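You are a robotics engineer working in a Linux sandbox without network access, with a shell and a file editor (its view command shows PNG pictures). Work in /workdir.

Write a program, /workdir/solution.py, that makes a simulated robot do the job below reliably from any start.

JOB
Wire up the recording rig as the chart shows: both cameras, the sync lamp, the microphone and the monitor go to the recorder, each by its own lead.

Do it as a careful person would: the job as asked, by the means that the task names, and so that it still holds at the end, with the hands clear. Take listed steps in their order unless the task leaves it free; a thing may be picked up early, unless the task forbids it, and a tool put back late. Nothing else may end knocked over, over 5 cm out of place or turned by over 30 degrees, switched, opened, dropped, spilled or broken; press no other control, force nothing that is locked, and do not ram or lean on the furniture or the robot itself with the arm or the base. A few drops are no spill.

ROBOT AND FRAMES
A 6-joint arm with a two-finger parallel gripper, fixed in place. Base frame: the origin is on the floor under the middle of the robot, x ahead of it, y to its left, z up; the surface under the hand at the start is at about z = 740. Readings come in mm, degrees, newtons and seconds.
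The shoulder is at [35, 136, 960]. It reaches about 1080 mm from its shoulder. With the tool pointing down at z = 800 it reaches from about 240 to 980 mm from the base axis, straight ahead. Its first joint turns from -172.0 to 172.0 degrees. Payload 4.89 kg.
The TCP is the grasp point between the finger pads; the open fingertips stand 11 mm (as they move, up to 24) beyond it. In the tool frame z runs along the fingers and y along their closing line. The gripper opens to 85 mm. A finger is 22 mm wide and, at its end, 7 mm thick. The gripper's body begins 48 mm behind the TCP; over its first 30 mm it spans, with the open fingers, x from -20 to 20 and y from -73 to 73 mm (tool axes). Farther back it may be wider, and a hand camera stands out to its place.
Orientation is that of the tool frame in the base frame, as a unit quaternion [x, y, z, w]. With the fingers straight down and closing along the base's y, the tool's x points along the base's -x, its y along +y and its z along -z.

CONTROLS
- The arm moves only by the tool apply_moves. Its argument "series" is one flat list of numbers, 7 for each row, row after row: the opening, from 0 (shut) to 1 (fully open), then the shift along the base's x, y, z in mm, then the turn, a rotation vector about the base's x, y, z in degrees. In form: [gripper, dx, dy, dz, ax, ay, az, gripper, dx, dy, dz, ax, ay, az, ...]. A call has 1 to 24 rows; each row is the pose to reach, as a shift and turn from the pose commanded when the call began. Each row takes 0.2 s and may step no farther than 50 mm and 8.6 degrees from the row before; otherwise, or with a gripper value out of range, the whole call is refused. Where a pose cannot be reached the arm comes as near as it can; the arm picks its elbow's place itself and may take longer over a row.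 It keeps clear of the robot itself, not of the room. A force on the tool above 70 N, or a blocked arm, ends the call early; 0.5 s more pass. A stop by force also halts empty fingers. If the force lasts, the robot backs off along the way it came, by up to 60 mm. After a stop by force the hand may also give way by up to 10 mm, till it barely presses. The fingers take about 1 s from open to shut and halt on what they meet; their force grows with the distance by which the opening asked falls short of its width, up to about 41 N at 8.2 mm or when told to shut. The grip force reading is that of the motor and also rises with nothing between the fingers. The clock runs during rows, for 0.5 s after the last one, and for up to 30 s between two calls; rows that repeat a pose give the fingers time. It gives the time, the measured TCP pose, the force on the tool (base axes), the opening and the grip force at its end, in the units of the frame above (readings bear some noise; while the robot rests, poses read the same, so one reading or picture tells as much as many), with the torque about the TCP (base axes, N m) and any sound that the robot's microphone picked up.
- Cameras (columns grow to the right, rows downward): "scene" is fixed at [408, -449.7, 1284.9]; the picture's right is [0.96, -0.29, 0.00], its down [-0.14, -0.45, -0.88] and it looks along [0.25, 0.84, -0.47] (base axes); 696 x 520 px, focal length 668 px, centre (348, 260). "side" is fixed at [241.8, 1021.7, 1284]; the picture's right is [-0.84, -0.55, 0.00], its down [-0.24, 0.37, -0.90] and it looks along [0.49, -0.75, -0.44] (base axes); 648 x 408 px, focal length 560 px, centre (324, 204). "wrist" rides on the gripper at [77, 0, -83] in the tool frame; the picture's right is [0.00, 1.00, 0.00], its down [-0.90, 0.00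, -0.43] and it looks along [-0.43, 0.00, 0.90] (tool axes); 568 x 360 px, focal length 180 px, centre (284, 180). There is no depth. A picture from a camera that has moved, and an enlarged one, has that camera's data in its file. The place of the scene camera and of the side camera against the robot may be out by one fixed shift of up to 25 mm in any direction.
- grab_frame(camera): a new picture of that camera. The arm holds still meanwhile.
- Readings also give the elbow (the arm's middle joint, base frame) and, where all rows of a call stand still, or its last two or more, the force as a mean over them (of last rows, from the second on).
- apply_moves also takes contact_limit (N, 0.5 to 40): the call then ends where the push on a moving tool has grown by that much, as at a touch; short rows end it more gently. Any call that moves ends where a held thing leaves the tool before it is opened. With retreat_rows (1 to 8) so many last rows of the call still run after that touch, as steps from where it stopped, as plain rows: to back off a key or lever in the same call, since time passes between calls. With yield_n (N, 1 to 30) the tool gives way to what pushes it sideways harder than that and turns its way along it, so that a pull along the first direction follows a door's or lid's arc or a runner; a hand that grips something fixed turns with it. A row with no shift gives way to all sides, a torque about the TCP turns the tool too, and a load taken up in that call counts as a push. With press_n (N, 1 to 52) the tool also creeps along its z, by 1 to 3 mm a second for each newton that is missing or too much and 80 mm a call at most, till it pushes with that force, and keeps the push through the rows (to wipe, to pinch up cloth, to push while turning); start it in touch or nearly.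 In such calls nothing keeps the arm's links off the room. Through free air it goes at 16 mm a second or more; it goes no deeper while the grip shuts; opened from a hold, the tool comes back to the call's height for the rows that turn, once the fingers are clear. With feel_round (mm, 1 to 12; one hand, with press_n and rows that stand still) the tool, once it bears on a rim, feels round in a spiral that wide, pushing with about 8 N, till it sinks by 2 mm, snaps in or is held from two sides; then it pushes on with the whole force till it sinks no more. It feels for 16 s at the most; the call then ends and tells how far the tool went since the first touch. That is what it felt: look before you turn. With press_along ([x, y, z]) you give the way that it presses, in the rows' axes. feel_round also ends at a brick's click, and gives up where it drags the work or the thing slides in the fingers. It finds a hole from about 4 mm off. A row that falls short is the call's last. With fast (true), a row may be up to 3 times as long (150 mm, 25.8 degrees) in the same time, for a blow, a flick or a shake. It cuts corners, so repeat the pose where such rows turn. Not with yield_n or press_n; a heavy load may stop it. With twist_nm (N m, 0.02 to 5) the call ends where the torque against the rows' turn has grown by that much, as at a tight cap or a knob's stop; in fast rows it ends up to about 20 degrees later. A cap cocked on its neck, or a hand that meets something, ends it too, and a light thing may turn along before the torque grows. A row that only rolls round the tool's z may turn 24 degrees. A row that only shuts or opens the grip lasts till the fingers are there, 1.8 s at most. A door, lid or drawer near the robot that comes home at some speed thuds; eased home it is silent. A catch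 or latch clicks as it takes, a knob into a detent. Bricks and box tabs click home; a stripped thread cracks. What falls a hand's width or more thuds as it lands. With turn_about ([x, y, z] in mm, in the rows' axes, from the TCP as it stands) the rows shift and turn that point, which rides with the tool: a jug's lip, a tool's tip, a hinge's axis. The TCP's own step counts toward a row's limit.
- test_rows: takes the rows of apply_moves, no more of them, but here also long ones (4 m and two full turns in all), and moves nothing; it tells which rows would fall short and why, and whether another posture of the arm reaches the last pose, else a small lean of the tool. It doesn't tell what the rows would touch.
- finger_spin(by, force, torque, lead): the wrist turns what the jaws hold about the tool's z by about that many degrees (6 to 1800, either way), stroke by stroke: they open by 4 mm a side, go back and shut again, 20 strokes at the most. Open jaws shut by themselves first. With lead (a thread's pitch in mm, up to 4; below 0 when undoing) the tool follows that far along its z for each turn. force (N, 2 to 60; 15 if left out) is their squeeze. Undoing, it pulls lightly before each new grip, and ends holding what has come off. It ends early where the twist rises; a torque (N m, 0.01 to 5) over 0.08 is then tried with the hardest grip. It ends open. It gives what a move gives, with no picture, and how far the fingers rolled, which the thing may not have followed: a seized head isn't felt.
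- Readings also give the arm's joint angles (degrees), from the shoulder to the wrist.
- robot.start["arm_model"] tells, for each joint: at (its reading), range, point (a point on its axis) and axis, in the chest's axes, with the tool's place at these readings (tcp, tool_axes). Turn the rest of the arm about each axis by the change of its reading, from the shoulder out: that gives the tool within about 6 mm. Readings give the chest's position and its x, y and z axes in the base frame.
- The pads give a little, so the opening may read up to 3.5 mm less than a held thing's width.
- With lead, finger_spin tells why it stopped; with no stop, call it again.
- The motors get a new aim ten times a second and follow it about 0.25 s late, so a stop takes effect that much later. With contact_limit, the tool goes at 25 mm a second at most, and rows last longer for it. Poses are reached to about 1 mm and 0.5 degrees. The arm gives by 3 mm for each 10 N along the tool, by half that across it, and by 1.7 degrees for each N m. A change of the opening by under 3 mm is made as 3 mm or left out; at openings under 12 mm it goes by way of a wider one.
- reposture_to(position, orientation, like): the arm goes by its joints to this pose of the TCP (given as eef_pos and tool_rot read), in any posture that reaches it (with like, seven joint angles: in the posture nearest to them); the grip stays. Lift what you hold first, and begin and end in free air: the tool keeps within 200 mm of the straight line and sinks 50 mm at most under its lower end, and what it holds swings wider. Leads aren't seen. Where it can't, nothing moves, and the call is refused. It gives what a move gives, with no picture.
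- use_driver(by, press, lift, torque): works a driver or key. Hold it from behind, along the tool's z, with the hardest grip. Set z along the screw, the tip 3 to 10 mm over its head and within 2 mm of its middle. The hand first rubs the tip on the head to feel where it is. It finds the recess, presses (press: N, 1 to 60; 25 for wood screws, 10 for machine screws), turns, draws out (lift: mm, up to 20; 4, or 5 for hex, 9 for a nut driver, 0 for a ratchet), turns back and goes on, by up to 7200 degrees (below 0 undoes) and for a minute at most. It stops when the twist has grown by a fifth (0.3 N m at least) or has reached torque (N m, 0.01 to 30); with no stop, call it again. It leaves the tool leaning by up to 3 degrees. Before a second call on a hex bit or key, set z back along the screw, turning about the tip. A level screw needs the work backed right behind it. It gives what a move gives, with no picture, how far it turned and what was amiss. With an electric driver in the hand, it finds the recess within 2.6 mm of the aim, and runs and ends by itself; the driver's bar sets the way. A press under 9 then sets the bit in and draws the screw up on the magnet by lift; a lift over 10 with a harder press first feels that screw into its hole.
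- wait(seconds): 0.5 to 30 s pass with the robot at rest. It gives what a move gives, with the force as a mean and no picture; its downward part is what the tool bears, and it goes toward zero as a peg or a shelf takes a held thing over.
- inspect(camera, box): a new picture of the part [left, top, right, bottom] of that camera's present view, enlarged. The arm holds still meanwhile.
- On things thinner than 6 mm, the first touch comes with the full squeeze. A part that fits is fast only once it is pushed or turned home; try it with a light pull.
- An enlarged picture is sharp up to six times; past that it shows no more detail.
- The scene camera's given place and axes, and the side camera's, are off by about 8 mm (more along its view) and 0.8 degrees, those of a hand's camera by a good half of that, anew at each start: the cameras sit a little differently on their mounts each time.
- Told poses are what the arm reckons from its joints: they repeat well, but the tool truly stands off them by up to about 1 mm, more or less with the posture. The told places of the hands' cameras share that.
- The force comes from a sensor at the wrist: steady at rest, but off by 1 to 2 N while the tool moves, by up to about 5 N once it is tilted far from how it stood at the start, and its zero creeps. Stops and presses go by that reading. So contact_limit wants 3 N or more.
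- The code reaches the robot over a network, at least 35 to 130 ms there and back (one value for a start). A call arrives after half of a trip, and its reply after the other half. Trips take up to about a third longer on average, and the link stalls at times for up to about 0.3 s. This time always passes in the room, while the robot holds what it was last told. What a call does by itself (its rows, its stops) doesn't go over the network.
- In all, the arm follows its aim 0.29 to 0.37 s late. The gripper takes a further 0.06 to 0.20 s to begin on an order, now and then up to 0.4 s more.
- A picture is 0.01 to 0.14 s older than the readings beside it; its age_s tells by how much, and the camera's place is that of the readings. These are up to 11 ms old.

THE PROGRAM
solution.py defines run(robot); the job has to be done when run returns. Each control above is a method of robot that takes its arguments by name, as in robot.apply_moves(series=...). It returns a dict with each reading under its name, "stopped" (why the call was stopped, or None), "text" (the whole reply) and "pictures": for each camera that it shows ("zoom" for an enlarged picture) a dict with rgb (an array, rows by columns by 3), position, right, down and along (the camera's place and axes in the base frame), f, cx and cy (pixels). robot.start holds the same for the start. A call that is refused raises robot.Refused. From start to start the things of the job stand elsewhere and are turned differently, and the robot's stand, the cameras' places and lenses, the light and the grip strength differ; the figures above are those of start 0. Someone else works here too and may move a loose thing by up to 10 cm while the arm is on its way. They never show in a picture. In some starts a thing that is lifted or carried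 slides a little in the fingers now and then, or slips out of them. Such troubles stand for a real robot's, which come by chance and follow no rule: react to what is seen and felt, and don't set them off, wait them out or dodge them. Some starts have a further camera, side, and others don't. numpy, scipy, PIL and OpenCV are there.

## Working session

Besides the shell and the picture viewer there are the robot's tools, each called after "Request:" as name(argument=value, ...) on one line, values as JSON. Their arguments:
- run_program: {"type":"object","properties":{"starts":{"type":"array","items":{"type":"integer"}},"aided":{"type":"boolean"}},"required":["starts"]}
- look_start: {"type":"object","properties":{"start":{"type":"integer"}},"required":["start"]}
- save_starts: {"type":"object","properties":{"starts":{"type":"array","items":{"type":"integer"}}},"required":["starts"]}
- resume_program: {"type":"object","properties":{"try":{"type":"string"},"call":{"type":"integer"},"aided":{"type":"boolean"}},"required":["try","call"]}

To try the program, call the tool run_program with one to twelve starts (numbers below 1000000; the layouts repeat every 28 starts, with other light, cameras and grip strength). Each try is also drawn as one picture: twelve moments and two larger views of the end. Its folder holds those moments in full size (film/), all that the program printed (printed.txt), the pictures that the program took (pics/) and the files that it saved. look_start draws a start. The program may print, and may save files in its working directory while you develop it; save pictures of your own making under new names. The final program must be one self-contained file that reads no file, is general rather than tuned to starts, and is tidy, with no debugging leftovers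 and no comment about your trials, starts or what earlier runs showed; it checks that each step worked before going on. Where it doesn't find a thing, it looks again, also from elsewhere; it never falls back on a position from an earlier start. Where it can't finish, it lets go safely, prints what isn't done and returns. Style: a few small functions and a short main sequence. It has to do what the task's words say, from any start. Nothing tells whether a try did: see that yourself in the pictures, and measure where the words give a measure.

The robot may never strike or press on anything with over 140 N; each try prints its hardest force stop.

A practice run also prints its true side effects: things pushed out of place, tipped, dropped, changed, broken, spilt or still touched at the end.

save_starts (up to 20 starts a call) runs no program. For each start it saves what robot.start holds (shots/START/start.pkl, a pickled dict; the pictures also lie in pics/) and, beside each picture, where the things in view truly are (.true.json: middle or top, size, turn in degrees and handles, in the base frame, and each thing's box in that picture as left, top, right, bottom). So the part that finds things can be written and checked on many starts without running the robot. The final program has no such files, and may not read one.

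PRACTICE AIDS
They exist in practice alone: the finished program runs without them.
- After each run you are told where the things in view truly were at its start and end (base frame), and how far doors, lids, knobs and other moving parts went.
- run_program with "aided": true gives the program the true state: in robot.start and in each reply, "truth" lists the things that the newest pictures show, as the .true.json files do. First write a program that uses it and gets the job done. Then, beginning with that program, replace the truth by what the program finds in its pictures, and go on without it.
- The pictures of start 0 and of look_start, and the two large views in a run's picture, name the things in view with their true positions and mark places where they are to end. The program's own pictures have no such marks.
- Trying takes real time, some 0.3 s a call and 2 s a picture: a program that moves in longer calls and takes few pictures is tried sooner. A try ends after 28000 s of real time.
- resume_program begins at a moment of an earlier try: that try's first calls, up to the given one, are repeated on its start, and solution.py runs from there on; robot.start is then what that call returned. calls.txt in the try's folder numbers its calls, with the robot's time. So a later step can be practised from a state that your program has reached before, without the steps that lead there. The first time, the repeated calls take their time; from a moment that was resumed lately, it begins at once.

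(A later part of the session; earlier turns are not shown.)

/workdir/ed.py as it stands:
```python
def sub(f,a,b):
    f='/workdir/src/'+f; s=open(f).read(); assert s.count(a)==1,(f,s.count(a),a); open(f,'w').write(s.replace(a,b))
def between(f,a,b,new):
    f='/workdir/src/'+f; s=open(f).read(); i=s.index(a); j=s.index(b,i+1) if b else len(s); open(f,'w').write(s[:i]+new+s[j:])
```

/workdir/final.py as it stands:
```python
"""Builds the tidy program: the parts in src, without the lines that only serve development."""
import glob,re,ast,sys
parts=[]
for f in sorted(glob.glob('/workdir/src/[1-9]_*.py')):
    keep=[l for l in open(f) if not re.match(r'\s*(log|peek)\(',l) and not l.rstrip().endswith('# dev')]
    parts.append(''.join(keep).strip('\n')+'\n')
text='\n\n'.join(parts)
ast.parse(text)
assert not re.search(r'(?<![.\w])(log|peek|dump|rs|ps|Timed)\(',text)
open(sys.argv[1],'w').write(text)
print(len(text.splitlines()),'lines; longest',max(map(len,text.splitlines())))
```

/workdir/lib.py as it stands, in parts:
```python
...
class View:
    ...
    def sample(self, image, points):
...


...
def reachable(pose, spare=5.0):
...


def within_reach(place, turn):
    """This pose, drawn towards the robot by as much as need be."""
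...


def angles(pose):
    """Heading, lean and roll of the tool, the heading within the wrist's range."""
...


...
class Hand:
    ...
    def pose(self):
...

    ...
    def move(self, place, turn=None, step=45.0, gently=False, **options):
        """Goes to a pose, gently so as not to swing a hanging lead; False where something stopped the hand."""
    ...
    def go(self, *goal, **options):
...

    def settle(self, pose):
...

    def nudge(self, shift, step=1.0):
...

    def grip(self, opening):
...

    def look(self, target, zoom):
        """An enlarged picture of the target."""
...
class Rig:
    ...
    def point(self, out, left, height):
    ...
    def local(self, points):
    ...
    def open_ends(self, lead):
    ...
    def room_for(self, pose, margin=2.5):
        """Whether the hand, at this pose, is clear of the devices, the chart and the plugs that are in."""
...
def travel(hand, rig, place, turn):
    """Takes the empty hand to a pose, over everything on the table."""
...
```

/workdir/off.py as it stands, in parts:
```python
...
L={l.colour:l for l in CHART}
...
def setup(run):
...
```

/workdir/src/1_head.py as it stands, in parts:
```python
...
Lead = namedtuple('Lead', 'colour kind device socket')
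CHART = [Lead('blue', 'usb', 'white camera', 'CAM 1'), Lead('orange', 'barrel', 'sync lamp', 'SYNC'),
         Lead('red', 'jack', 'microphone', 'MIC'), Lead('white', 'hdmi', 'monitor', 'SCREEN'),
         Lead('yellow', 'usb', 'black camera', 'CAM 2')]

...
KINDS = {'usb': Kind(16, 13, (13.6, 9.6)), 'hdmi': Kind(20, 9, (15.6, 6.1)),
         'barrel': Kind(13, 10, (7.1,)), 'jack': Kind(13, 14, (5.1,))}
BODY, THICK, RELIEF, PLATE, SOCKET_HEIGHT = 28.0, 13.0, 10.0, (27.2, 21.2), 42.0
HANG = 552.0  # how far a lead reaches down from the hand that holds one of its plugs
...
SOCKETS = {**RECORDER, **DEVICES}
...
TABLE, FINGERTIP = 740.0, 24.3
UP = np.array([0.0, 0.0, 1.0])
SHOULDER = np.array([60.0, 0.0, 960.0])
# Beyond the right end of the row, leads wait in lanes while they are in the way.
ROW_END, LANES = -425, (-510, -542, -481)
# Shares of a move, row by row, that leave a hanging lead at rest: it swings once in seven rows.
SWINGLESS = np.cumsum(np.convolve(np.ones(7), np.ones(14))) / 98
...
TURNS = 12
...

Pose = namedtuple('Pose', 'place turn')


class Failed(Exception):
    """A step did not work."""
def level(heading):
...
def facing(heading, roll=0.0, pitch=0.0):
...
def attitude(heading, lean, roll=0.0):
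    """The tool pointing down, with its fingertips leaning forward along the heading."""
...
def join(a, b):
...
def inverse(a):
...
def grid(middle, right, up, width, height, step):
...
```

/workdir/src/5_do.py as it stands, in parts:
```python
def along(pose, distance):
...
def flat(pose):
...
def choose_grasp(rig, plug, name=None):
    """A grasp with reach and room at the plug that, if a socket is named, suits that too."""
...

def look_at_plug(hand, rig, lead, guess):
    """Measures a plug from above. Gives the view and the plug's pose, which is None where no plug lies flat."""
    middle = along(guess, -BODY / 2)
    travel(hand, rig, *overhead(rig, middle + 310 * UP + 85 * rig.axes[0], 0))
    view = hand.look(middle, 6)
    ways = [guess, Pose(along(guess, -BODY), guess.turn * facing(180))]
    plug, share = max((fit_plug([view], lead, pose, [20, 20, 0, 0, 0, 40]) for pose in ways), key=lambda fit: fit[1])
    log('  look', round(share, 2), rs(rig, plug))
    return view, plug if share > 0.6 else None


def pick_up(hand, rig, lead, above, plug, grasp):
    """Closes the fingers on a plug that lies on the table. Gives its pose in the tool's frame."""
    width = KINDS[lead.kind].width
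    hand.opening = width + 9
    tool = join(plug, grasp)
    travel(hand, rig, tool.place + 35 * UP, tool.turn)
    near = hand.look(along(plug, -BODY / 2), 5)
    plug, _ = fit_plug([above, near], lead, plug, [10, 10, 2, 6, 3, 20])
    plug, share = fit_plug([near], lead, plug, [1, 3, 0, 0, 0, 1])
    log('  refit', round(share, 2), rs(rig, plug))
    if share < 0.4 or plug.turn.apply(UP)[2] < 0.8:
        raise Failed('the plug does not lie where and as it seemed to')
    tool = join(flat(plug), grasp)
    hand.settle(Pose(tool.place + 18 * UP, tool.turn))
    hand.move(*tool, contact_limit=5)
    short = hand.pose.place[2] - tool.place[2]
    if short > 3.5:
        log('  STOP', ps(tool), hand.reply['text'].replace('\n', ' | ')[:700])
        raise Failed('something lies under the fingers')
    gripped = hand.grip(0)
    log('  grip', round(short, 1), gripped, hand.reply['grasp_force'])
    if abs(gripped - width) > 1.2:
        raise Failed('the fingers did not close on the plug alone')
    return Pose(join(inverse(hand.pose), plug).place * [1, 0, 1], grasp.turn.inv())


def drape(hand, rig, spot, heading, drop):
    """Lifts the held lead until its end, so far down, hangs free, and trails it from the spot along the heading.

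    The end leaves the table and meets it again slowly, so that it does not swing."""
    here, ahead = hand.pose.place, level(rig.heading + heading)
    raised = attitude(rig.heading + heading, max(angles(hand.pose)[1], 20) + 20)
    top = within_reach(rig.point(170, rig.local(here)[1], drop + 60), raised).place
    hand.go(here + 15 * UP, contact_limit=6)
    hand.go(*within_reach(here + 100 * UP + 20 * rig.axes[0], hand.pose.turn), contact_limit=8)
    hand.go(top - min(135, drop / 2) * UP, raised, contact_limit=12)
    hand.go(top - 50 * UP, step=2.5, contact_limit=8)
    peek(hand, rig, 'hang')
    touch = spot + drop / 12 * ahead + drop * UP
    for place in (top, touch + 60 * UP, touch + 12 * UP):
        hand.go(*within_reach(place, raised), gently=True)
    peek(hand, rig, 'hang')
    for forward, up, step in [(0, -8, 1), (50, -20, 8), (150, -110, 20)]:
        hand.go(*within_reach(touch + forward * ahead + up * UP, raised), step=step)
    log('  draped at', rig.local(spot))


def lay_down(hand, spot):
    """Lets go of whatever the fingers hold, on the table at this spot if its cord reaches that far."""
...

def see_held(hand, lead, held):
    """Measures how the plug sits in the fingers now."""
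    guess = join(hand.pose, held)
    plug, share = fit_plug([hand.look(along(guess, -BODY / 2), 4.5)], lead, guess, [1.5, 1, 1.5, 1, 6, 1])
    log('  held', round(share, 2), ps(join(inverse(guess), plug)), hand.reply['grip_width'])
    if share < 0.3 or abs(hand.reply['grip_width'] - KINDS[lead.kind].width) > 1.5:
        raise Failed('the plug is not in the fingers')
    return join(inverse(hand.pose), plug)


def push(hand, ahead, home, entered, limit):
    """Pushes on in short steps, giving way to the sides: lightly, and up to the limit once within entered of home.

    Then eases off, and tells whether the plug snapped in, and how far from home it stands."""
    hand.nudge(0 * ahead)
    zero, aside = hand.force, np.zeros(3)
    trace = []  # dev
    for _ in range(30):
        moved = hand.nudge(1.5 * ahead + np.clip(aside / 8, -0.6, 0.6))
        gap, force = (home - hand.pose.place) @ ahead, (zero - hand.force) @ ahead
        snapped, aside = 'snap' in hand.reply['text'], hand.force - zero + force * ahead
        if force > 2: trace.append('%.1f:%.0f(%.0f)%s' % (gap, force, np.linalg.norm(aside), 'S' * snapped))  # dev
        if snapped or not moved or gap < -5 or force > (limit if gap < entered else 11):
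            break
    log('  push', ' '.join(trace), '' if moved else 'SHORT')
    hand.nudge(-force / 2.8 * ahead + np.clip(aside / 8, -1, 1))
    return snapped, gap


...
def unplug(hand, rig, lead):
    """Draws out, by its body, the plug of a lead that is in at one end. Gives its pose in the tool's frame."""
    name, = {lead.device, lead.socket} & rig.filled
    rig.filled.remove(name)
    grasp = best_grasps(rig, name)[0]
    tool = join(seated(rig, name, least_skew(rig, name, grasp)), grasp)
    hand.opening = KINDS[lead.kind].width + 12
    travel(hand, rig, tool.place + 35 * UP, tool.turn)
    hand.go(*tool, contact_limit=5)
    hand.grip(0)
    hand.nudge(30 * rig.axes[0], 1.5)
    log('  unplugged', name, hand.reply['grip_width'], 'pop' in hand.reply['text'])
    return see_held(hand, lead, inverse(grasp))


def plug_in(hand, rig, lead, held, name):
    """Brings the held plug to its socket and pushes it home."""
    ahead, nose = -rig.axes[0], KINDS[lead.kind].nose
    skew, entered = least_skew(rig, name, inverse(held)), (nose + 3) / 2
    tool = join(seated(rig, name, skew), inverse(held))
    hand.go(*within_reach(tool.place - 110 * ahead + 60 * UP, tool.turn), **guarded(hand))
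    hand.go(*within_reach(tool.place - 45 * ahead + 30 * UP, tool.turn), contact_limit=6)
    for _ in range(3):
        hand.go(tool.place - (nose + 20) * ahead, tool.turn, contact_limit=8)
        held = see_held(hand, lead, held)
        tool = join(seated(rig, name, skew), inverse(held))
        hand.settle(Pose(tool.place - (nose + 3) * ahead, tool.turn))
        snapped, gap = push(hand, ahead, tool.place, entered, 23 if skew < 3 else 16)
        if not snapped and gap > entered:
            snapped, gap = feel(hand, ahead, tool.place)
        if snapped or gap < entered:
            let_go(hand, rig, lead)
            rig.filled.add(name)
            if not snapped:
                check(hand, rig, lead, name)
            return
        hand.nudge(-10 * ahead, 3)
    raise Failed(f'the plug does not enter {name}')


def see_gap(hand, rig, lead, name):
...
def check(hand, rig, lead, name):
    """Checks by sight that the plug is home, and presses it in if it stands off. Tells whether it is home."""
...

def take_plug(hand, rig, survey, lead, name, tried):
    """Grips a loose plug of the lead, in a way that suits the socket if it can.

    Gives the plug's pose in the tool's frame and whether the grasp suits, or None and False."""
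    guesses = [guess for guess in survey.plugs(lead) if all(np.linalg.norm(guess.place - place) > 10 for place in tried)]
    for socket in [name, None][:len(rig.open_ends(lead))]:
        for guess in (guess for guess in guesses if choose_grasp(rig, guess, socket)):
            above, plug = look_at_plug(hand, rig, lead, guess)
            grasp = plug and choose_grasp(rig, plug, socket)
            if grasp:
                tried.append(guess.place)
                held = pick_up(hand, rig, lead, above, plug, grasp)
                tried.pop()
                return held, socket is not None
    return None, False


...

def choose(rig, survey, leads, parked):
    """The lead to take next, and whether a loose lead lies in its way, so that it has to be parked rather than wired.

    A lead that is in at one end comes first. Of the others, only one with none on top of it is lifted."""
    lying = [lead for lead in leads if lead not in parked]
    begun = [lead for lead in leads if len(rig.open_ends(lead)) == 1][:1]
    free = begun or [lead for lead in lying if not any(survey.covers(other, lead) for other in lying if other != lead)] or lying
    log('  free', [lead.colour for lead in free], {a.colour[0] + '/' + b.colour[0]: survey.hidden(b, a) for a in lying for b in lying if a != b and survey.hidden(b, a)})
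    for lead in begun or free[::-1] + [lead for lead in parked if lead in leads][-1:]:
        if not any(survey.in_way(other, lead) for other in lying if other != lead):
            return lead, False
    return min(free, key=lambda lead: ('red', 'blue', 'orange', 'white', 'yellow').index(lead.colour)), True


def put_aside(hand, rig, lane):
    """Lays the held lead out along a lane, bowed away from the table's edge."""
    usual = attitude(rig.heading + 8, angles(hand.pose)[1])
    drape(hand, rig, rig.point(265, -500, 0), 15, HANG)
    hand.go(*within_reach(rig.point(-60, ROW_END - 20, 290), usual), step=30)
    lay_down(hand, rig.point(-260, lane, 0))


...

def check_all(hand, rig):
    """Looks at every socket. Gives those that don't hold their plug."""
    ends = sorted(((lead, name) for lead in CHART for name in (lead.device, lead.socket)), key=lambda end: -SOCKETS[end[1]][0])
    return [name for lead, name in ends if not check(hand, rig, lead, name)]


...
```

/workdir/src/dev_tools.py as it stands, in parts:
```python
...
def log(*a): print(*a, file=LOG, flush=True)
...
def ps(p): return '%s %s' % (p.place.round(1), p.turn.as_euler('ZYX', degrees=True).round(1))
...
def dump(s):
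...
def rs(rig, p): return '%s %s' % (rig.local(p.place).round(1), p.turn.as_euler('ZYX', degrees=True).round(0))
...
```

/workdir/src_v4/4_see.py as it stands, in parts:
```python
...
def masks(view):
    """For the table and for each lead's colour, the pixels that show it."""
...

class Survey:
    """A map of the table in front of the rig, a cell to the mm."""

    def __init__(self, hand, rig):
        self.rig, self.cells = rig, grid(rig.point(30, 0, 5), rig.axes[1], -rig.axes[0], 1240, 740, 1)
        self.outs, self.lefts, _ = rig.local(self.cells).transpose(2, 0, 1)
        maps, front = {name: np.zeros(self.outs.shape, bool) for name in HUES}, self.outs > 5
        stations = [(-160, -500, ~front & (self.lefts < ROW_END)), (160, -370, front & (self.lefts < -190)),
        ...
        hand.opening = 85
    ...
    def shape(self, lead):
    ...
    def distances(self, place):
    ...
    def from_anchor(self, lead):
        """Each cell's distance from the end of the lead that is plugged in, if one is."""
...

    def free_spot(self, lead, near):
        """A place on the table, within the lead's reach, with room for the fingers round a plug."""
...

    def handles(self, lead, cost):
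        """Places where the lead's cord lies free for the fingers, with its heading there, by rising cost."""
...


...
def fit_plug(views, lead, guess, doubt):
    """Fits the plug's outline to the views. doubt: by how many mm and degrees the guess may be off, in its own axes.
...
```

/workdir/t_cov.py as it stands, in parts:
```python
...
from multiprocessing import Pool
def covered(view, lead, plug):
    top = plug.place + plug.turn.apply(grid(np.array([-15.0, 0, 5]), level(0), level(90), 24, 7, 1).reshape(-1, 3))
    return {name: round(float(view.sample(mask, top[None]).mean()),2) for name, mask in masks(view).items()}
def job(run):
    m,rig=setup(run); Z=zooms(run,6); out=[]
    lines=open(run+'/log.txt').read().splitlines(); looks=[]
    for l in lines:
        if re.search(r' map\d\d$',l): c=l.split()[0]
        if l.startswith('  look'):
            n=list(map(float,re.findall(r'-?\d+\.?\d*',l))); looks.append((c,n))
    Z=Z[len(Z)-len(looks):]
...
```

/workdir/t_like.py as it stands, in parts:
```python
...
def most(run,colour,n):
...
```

View /workdir/v.png

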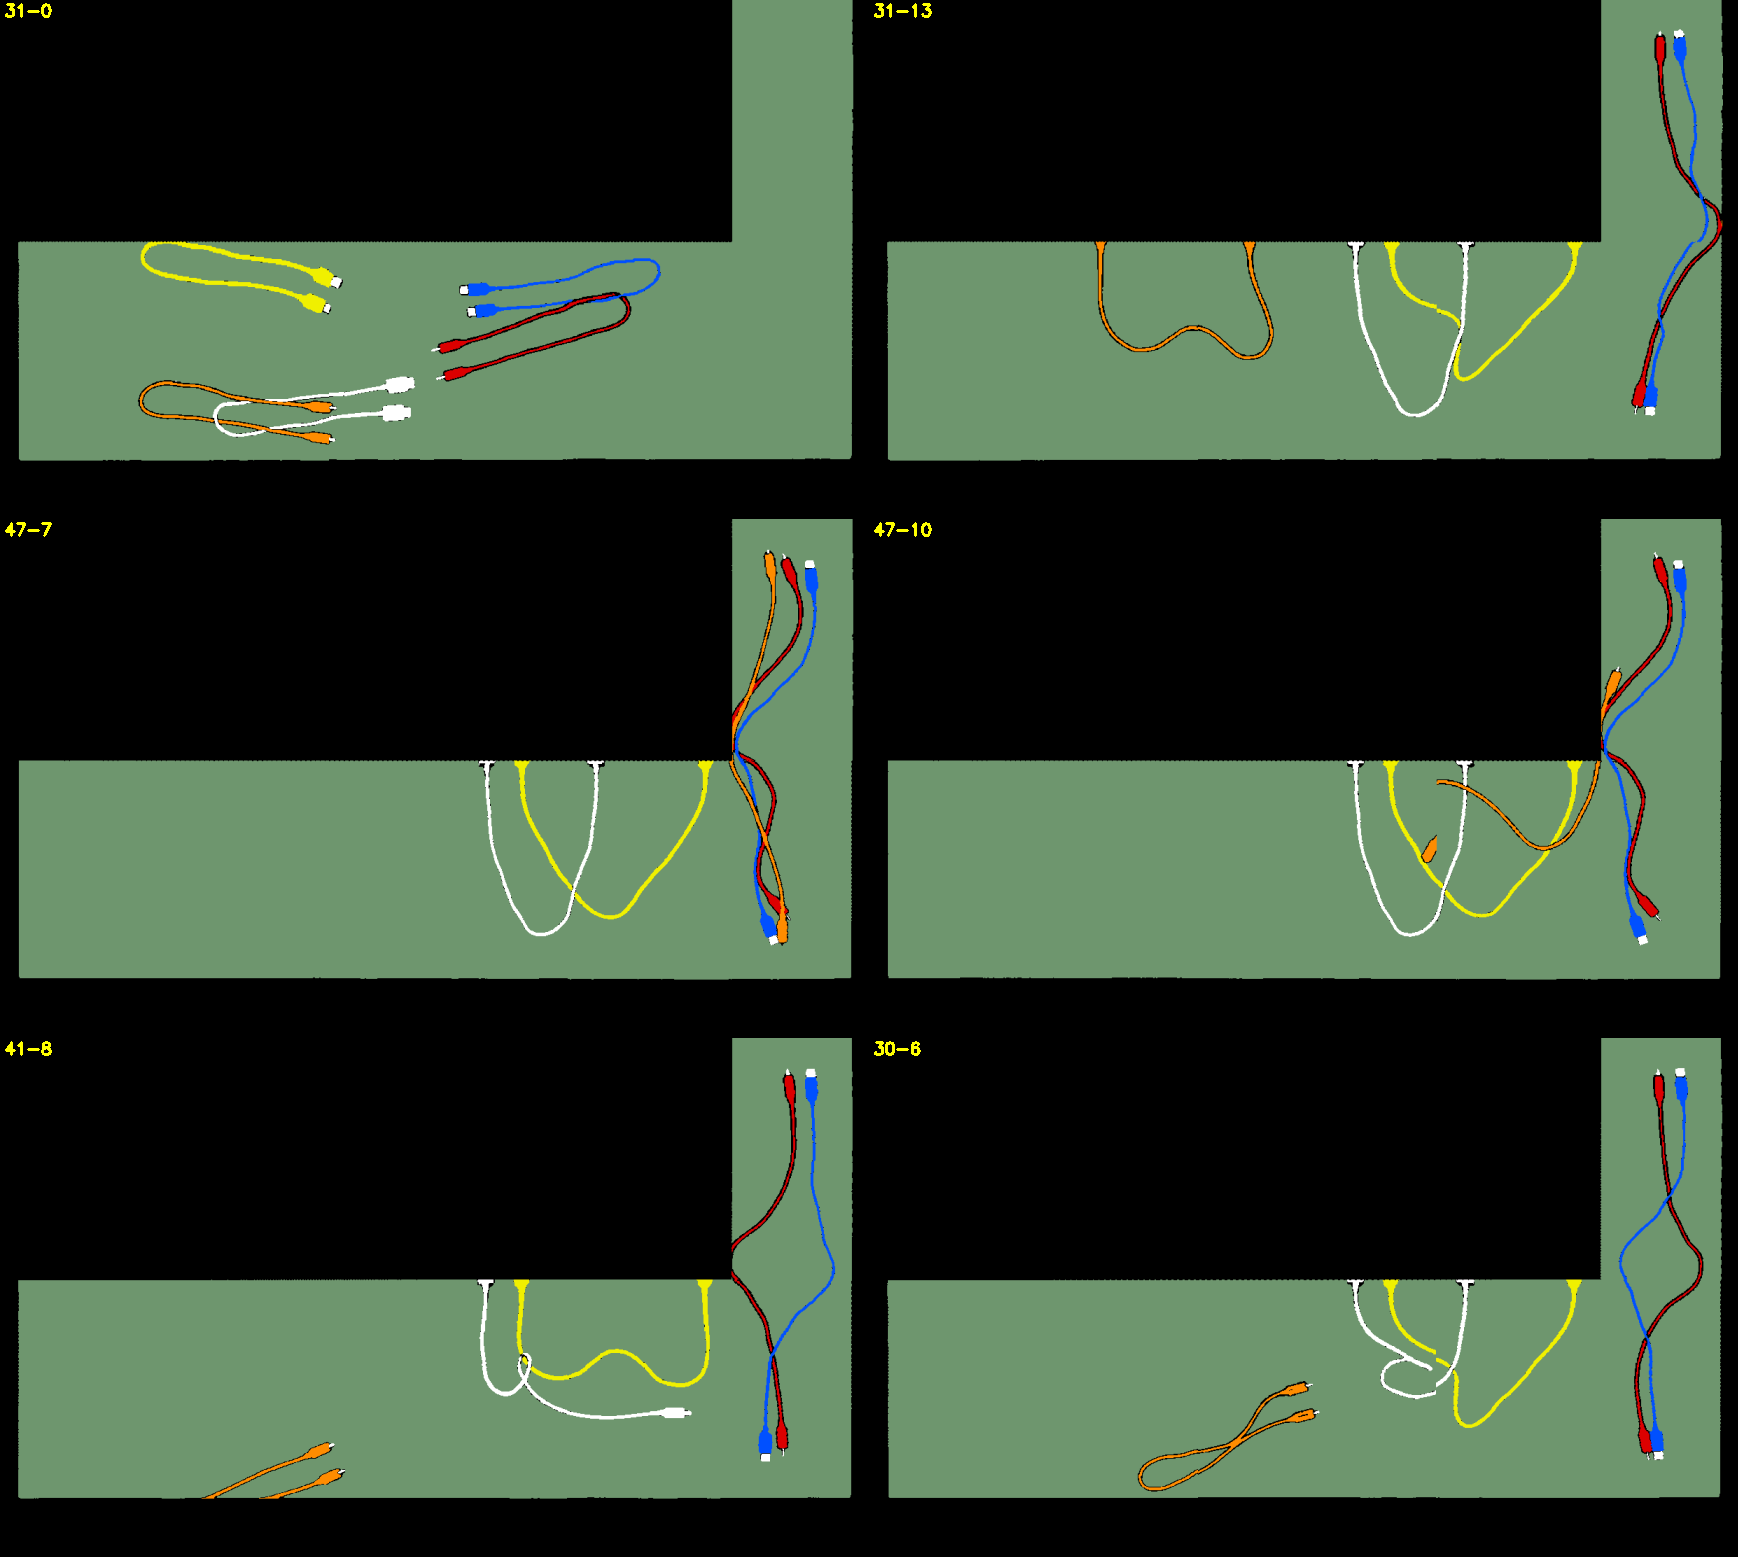

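```bash
cd /workdir && cp -r src src_v5 && python3 - <<'E'
from ed import *
sub('1_head.py',"""         Lead('red', 'jack', 'microphone', 'MIC'), Lead('white', 'hdmi', 'monitor', 'SCREEN'),
         Lead('yellow', 'usb', 'black camera', 'CAM 2')]""","""         Lead('red', 'jack', 'microphone', 'MIC'), Lead('yellow', 'usb', 'black camera', 'CAM 2'),
         Lead('white', 'hdmi', 'monitor', 'SCREEN')]""")
sub('1_head.py',"""ROW_END, LANES = -425, (-510, -542, -481)
""","""ROW_END, FRONT_LANES, BACK_LANES = -425, (-500, -462, -538), (-510, -543, -478)
# Ways to lay a lead out to its first socket, tried in turn: the hand's twist, and how far right the free end lands.
LAYS = [(0, 290), (90, 250), (45, 200), (0, 320)]
""")
between('4_see.py',"    def free_spot(","    def handles(",'''    def clearance(self, lead):
        """Each cell's distance from the other leads."""
        return inset(np.max([self.shape(other) for other in CHART if other != lead], 0) == 0)

    def free_spot(self, lead, near):
        """A place on the table, within the lead's reach, with room for the fingers round a plug."""
        clear = cv2.erode(self.clearance(lead), np.ones((1, 71)), anchor=(25, 0))
        score = (np.minimum(clear, 45) - 0.15 * self.distances(near) - np.maximum(150 - self.outs, 0)
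                 - np.maximum(110 - inset(self.top), 0) - np.maximum(self.from_anchor(lead) - 350, 0))
        return self.cells.reshape(-1, 3)[score.argmax()] * [1, 1, 0] + TABLE * UP

    def lane(self, lead, out, lanes):
        """The first of these lanes that has room for a plug this far out, or else the one with most."""
        clear = self.clearance(lead)
        return max(lanes, key=lambda left: min(clear[(abs(self.outs - out) < 25) & (abs(self.lefts - left) < 1)].min(), 22))

''')
sub('4_see.py','''class Survey:
''','''def inset(mask):
    """Each cell's distance from the edge of the mask."""
    return cv2.distanceTransform(np.pad(mask[1:-1, 1:-1], 1).astype(np.uint8), cv2.DIST_L2, 3)


class Survey:
''')
sub('5_do.py','''def look_at_plug(hand, rig, lead, guess):
    """Measures a plug from above. Gives the view and the plug's pose, which is None where no plug lies flat."""
''','''def covered(view, lead, plug):
    """Whether another lead lies across this plug. An orange plug shows some yellow by itself."""
    top = grid(along(plug, -15) + 5 * UP, plug.turn.apply(level(0)), plug.turn.apply(level(90)), 24, 7, 1)
    own = ('table', lead.colour, 'yellow' if lead.colour == 'orange' else None)
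    return any(view.sample(mask, top).mean() > 0.1 for name, mask in masks(view).items() if name not in own)


def look_at_plug(hand, rig, lead, guess):
    """Measures a plug from above. Gives the view and the plug's pose, which is None where none lies flat and free."""
''')
sub('5_do.py','''    log('  look', round(share, 2), rs(rig, plug))
    return view, plug if share > 0.6 else None
''','''    log('  look', round(share, 2), rs(rig, plug), 'COVERED' * covered(view, lead, plug))
    return view, plug if share > 0.6 and not covered(view, lead, plug) else None


def straddle(hand, tool):
    """Lowers the open fingers round a plug. Where they come to rest beside their tips, they sweep the neighbour aside."""
    hand.settle(Pose(tool.place + 18 * UP, tool.turn))
    hand.move(*tool, contact_limit=5)
    if 2.5 < hand.pose.place[2] - tool.place[2] < 9:
        log('  spread', round(hand.pose.place[2] - tool.place[2], 1))
        hand.nudge(1.0 * UP)
        for opening in (hand.opening + 24, hand.opening):
            hand.grip(opening)
        hand.move(*tool, contact_limit=5)
    log('  short', round(hand.pose.place[2] - tool.place[2], 1))
    if hand.pose.place[2] - tool.place[2] > 3.5:
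        raise Failed('something lies under the fingers')
''')
between('5_do.py',"    tool = join(flat(plug), grasp)\n","    if abs(gripped","""    straddle(hand, join(flat(plug), grasp))
    gripped = hand.grip(0)
    log('  grip', gripped)
""")
between('5_do.py',"def drape(","    top = within_reach",'''def drape(hand, rig, spot, heading, drop=HANG, twist=0):
    """Lifts the held lead until its end, so far down, hangs free, and trails it from the spot along the heading.

    The end leaves the table and meets it again slowly, so that it does not swing."""
    here, ahead = hand.pose.place, level(rig.heading + heading)
    raised = attitude(rig.heading + heading - twist, max(angles(hand.pose)[1], 20) + 20)
''')
sub('5_do.py',"top - min(135, drop / 2) * UP","top - 135 * UP")
sub('5_do.py',"touch = spot + drop / 12 * ahead + drop * UP","touch = spot + 46 * level(rig.heading + heading - twist) + drop * UP")
sub('5_do.py',"log('  draped at', rig.local(spot))","log('  draped at', rig.local(spot), twist)")
between('5_do.py',"def see_held(","def push(",'''def see_held(hand, lead, held):
    """Measures how the plug sits in the fingers now; None where it sits too badly to be used."""
    if abs(hand.reply['grip_width'] - KINDS[lead.kind].width) > 1.5:
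        raise Failed('the plug is not in the fingers')
    guess = join(hand.pose, held)
    plug, share = fit_plug([hand.look(along(guess, -BODY / 2), 4.5)], lead, guess, [1.5, 1, 1.5, 1, 6, 1])
    log('  held', round(share, 2), ps(join(inverse(guess), plug)))
    return join(inverse(hand.pose), plug) if share > 0.3 else None


''')
sub('5_do.py',"    return see_held(hand, lead, inverse(grasp))","    return see_held(hand, lead, inverse(grasp)) or inverse(grasp)")
sub('5_do.py','''    """Brings the held plug to its socket and pushes it home."""''','''    """Brings the held plug to its socket and pushes it in. Tells whether it went in; if not, it is still held."""''')
sub('5_do.py','''        held = see_held(hand, lead, held)
''','''        if not (held := see_held(hand, lead, held)):
            break
''')
sub('5_do.py','''                check(hand, rig, lead, name)
            return
        hand.nudge(-10 * ahead, 3)
    raise Failed(f'the plug does not enter {name}')
''','''                check(hand, rig, lead, name)
            return True
        hand.nudge(-15 * ahead, 3)
    log('  MISSED', name)
    return False
''')
between('5_do.py',"def take_plug(","def choose(",'''def untried(place, tried):
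    return all(np.linalg.norm(place - other) > 10 for other in tried)


def take_plug(hand, rig, survey, lead, name, tried):
    """Grips a loose plug of the lead, in a way that suits the socket if it can.

    Gives the plug's pose in the tool's frame and whether the grasp suits, or None and False."""
    guesses = [guess for guess in survey.plugs(lead) if untried(guess.place, tried)]
    for socket in [name, None][:len(rig.open_ends(lead))]:
        for guess in (guess for guess in guesses if choose_grasp(rig, guess, socket)):
            above, plug = look_at_plug(hand, rig, lead, guess)
            grasp = plug and choose_grasp(rig, plug, socket)
            if grasp:
                tried.append(guess.place)
                held = pick_up(hand, rig, lead, above, plug, grasp)
                tried.pop()
                return held, socket is not None
    return None, False


def take_cord(hand, rig, survey, lead, tried):
    """Grips a loose lead by its cord, facing a plug from a little behind it. Gives how far the lead will hang down."""
    plugs = survey.plugs(lead)[:2] or [Pose(rig.point(200, 0, 0), facing(0))]
    for spot, heading in survey.handles(lead, np.min([survey.distances(along(plug, -70)) for plug in plugs], 0)):
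        end = min((plug.place - spot for plug in plugs), key=np.linalg.norm)
        tool = Pose(np.append(spot[:2], TABLE + FINGERTIP), attitude(heading + 180 * (end @ level(heading) < 0), 0))
        if untried(spot, tried) and reachable(tool) and rig.room_for(tool):
            break
    else:
        raise Failed('neither a plug nor the cord is to be got at')
    log('  cord at', rig.local(spot), round(heading), round(np.linalg.norm(end)))
    tried.append(spot)
    hand.opening = 16
    travel(hand, rig, tool.place + 20 * UP, tool.turn)
    hand.move(tool.place - 2 * UP, tool.turn, contact_limit=4)
    hand.nudge(0.5 * UP)
    if not 1 < hand.grip(0) < 9:
        raise Failed('the cord is not in the fingers')
    return HANG + 15 - min(np.linalg.norm(end), 120)


''')
between('5_do.py',"def put_aside(","def check_all(",'''def put_aside(hand, rig, survey, lead, drop):
    """Lays the held lead, which hangs so far down, out along a lane, bowed away from the table's edge."""
    usual = attitude(rig.heading + 8, angles(hand.pose)[1])
    front, back = survey.lane(lead, 235, FRONT_LANES), survey.lane(lead, -265, BACK_LANES)
    log('  lanes', front, back)
    drape(hand, rig, rig.point(265, front, 0), 15, drop)
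    hand.go(*within_reach(rig.point(-60, ROW_END - 20, 290), usual), step=30)
    lay_down(hand, rig.point(-260 + 1.3 * (HANG - drop), back, 0))


def lead_in(hand, rig, survey, lead, held, record):
    """Lays the held lead out on the way to its first socket, and plugs it in there. Tells whether it went in."""
    name = max(lead.device, lead.socket, key=SOCKETS.get)
    twist, right = LAYS[record.lays[lead] % len(LAYS)]
    record.lays[lead] += 1
    drape(hand, rig, survey.free_spot(lead, rig.point(190, SOCKETS[name][0] - right, 0)), 90, twist=twist)
    return plug_in(hand, rig, lead, held, name)


def advance(hand, rig, survey, lead, blocked, record):
    """Plugs in one end of the lead, or else parks it, which also lays its plugs free.

    Where the second plug can't be taken, the first is drawn out again and the lead laid anew."""
    ends = rig.open_ends(lead)
    name = max(ends, key=SOCKETS.get)
    held, suits = take_plug(hand, rig, survey, lead, None if blocked and len(ends) == 2 else name, record.tried)
    if lead in record.parked:
        record.parked.remove(lead)
    if len(ends) == 1 and held:
        hand.go(hand.pose.place + 40 * UP + 10 * rig.axes[0], contact_limit=6)
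        if not plug_in(hand, rig, lead, held, name):
            raise Failed(f'the plug does not enter {name}')
        return
    if len(ends) == 1:
        held, suits = unplug(hand, rig, lead), not blocked
    if not (suits and lead_in(hand, rig, survey, lead, held, record)):
        put_aside(hand, rig, survey, lead, HANG if held else take_cord(hand, rig, survey, lead, record.tried))
        record.parked.append(lead)


def wire(hand, rig, turns):
    """Works on until every lead is in at both ends, or has been tried often enough."""
    record = Record(parked=[], tried=[], lays=Counter())
    while leads := [lead for lead in CHART if rig.open_ends(lead) and turns[lead] < TURNS]:
        survey = Survey(hand, rig)
        lead, blocked = choose(rig, survey, leads, record.parked)
        turns[lead] += 1
        log(lead.colour, 'PARK' * blocked, rig.open_ends(lead), 't', hand.reply['t'], dump(survey))
        try:
            advance(hand, rig, survey, lead, blocked, record)
        except (Failed, hand.robot.Refused) as trouble:
            print(f'{lead.colour} lead: {trouble}')
            log('  FAILED', trouble, hand.reply['stopped'], rig.local(hand.pose.place))
            lay_down(hand, survey.free_spot(lead, hand.pose.place))
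            for name in (lead.device, lead.socket):
                check(hand, rig, lead, name)


''')
sub('1_head.py',"""Pose = namedtuple('Pose', 'place turn')
""","""Pose = namedtuple('Pose', 'place turn')
# The leads in the lanes, in the order they came; places where a grasp failed; how often each lead was laid out.
Record = namedtuple('Record', 'parked tried lays')
""")
E
sh mk.sh none && echo ok; cat t_cov.py; ls runs/020_start31 | head -40; grep -n "LANES" *.py | grep -v "^lib\|^solution"
```

```text
ok
from off import *
import re
from multiprocessing import Pool
def covered(view, lead, plug):
    top = plug.place + plug.turn.apply(grid(np.array([-15.0, 0, 5]), level(0), level(90), 24, 7, 1).reshape(-1, 3))
    return {name: round(float(view.sample(mask, top[None]).mean()),2) for name, mask in masks(view).items()}
def job(run):
    m,rig=setup(run); Z=zooms(run,6); out=[]
    lines=open(run+'/log.txt').read().splitlines(); looks=[]
    for l in lines:
        if re.search(r' map\d\d$',l): c=l.split()[0]
        if l.startswith('  look'):
            n=list(map(float,re.findall(r'-?\d+\.?\d*',l))); looks.append((c,n))
    Z=Z[len(Z)-len(looks):]
    for f,(c,n) in zip(Z,looks):
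        if n[0]>0.6:
            v=View(geo.load(f),m); p=Pose(rig.point(*n[1:4]),facing(n[4]))
            r=covered(v,L[c],p); out.append((max(x for k,x in r.items() if k not in (c,'table')),r[c],c,n[0],f,{k:x for k,x in r.items() if x and k!=c}))
    return out
if __name__=='__main__':
    R=sum(Pool(8).map(job,sorted(glob.glob('runs/018_*')+glob.glob('runs/020_*'))),[])
    R.sort(key=lambda r:-r[0]); print(len(R))
    for r in R[:12]: print(r)
    print(sorted(r[1] for r in R)[:20])
cal.pkl
calls.txt
film
film.png
log.txt
map00.png
map01.png
map02.png
map03.png
map04.png
map05.png
map06.png
map07.png
map08.png
map09.png
map10.png
map11.png
map12.png
map13.png
map14.png
map15.png
map16.png
map17.png
map18.png
map19.png
map20.png
map21.png
pics
printed.txt
solution.py
t_off.py:6:    for lane in LANES:
tidy.py:39:ROW_END, LANES = -425, (-510, -542, -481)
tidy.py:857:        put_aside(hand, rig, LANES[len(parked) % len(LANES)])
```

```bash
cd /workdir && python3 - <<'E'
from ed import *
sub('5_do.py',"if 2.5 < hand.pose.place[2] - tool.place[2] < 9:","if 3.5 < hand.pose.place[2] - tool.place[2] < 9:")
E
sh mk.sh none; cat > t_m.py <<'E'
from off import *
import time
COL = {'table': (110, 150, 110), 'white': (255, 255, 255), 'blue': (255, 80, 0), 'orange': (0, 140, 255), 'red': (0, 0, 220), 'yellow': (0, 240, 240)}
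def survey_of(run,n):
    m,rig=setup('runs/'+run); s=Survey.__new__(Survey); s.rig=rig
    s.cells=grid(rig.point(30, 0, 5), rig.axes[1], -rig.axes[0], 1240, 740, 1); s.outs,s.lefts,_=rig.local(s.cells).transpose(2,0,1)
    im=cv2.imread(f'runs/{run}/map{n:02d}.png')[:,::-1]
    s.maps={k:(im==c).all(2) for k,c in COL.items()}
    g=cv2.morphologyEx(s.maps['table'].astype(np.uint8), cv2.MORPH_OPEN, np.ones((15, 15)))
    s.top=cv2.fillConvexPoly(np.zeros_like(g), cv2.convexHull(cv2.findNonZero(g)), 1) > 0
    return rig,s
class Stop(Exception): pass
class H:
    pass
if __name__=='__main__':
  import lib
  def tr(hand,rig,p,t): print('    tool',rig.local(p),angles(Pose(p,t))); raise Stop
  lib.travel=tr; builtins.log=print
  for run,n,c in (('020_start31',2,'blue'),('020_start31',13,'blue'),('020_start31',13,'red'),('020_start47',1,'blue'),('020_start47',4,'orange'),('020_start47',7,'orange'),('020_start41',8,'white'),('020_start30',6,'orange'),('020_start30',6,'red'),('020_start31',4,'yellow')):
    rig,s=survey_of(run,n); l=L[c]; t=time.time()
    name=max(l.device,l.socket,key=SOCKETS.get)
    print(run,n,c,'lanes',s.lane(l,235,FRONT_LANES),s.lane(l,-265,BACK_LANES),'spots',[rig.local(s.free_spot(l,rig.point(190,SOCKETS[name][0]-r,0))).round()[:2].tolist() for _,r in LAYS])
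    try: take_cord(H(),rig,s,l,[])
    except Stop: pass
    except Failed as e: print(e)
    print('   ',round(time.time()-t,1))
E
python3 t_m.py
```

```text
020_start31 2 blue lanes -500 -510 spots [[162.0, 109.0], [171.0, 140.0], [177.0, 187.0], [152.0, 74.0]]
  cord at [  65.3 -118.3    5. ] 98 70
    tool [  65.3 -118.3   44.3] [98.3  0.   0. ]
    2.1
020_start31 13 blue lanes -538 -478 spots [[203.0, 153.0], [202.0, 155.0], [203.0, 159.0], [201.0, -18.0]]
  cord at [-200.1 -552.5    5. ] -162 87
    tool [-200.1 -552.5   44.3] [18.1  0.   0. ]
    2.1
020_start31 13 red lanes -538 -478 spots [[200.0, -38.0], [196.0, -37.0], [201.0, -18.0], [200.0, -38.0]]
  cord at [-209.6 -512.2    5. ] -175 75
    tool [-209.6 -512.2   44.3] [5.5 0.  0. ]
    2.1
020_start47 1 blue lanes -538 -543 spots [[150.0, -47.0], [156.0, 151.0], [196.0, 275.0], [150.0, -47.0]]
  cord at [  56.2 -201.2    5. ] 118 38
    tool [  56.2 -201.2   44.3] [118.1  -0.    0. ]
    2.0
020_start47 4 orange lanes -538 -478 spots [[163.0, -30.0], [157.0, -27.0], [150.0, 188.0], [164.0, -30.0]]
  cord at [181.3  30.3   5. ] 56 70
    tool [181.3  30.3  44.3] [-124.2    0.     0. ]
    2.2
020_start47 7 orange lanes -538 -478 spots [[190.0, 0.0], [190.0, 40.0], [190.0, 90.0], [190.0, -28.0]]
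  cord at [-220.6 -484.     5. ] 176 69
    tool [-220.6 -484.    44.3] [-4.4  0.   0. ]
    2.2
020_start41 8 white lanes -538 -478 spots [[203.0, -359.0], [203.0, -304.0], [190.0, -269.0], [203.0, -389.0]]
  cord at [ 72.7 -69.5   5. ] 174 70
    tool [ 72.7 -69.5  44.3] [-6.2  0.   0. ]
    2.2
020_start30 6 orange lanes -538 -478 spots [[190.0, 56.0], [190.0, 56.0], [190.0, 90.0], [190.0, 56.0]]
  cord at [215.8  52.6   5. ] 114 70
    tool [215.8  52.6  44.3] [-66.4   0.    0. ]
    2.1
020_start30 6 red lanes -462 -478 spots [[202.0, -100.0], [202.0, -100.0], [150.0, 117.0], [202.0, -100.0]]
  cord at [ 183.9 -479.     5. ] -173 69
    tool [ 183.9 -479.    44.3] [-173.1    0.     0. ]
    2.0
020_start31 4 yellow lanes -538 -543 spots [[190.0, -405.0], [190.0, -365.0], [190.0, -315.0], [191.0, -414.0]]
  cord at [ 73.2 225.6   5. ] 76 70
    tool [ 73.2 225.6  44.3] [-103.9    0.     0. ]
    2.1
```

```bash
cd /workdir && python3 - <<'E'
from ed import *
between('1_head.py',"# Beyond the right end of the row","# Ways to lay",'''# Beyond the right end of the row, leads wait in lanes while they are in the way: their front and back ends.
ROW_END = -425
LANES = [(-500, -510), (-455, -543), (-540, -478), (-500, -543), (-445, -510), (-455, -478)]
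''')
between('4_see.py',"    def lane(","    def handles(",'''    def lane(self, lead):
        """The first lane that has room for both plugs, or else the one with most, at its back end above all."""
        clear = np.minimum(self.clearance(lead), 22)
        return max(LANES, key=lambda lane: [clear[(abs(self.outs - out) < 25) & (abs(self.lefts - left) < 1)].min()
                                            for out, left in [(-265, lane[1]), (240, lane[0])]])

''')
sub('5_do.py',"    front, back = survey.lane(lead, 235, FRONT_LANES), survey.lane(lead, -265, BACK_LANES)\n","    front, back = survey.lane(lead)\n")
E
sh mk.sh none; sed -i "s/s.lane(l,235,FRONT_LANES),s.lane(l,-265,BACK_LANES)/s.lane(l)/" t_m.py; python3 t_m.py | grep lanes; python3 final.py /tmp/f.py; awk 'length>120{print FILENAME": "FNR": "length}' /tmp/f.py; python3 -m pyflakes /tmp/f.py 2>&1 | head
```

```text
020_start31 2 blue lanes (-500, -510) spots [[162.0, 109.0], [171.0, 140.0], [177.0, 187.0], [152.0, 74.0]]
020_start31 13 blue lanes (-540, -478) spots [[203.0, 153.0], [202.0, 155.0], [203.0, 159.0], [201.0, -18.0]]
020_start31 13 red lanes (-540, -478) spots [[200.0, -38.0], [196.0, -37.0], [201.0, -18.0], [200.0, -38.0]]
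020_start47 1 blue lanes (-455, -543) spots [[150.0, -47.0], [156.0, 151.0], [196.0, 275.0], [150.0, -47.0]]
020_start47 4 orange lanes (-540, -478) spots [[163.0, -30.0], [157.0, -27.0], [150.0, 188.0], [164.0, -30.0]]
020_start47 7 orange lanes (-540, -478) spots [[190.0, 0.0], [190.0, 40.0], [190.0, 90.0], [190.0, -28.0]]
020_start41 8 white lanes (-540, -478) spots [[203.0, -359.0], [203.0, -304.0], [190.0, -269.0], [203.0, -389.0]]
020_start30 6 orange lanes (-540, -478) spots [[190.0, 56.0], [190.0, 56.0], [190.0, 90.0], [190.0, 56.0]]
020_start30 6 red lanes (-540, -478) spots [[202.0, -100.0], [202.0, -100.0], [150.0, 117.0], [202.0, -100.0]]
020_start31 4 yellow lanes (-455, -543) spots [[190.0, -405.0], [190.0, -365.0], [190.0, -315.0], [191.0, -414.0]]
944 lines; longest 128
/tmp/f.py: 189: 127
/tmp/f.py: 309: 122
/tmp/f.py: 430: 123
/tmp/f.py: 445: 121
/tmp/f.py: 584: 121
/tmp/f.py: 631: 122
/tmp/f.py: 861: 128
/tmp/f.py: 925: 127
python3.13: No module named pyflakes
```

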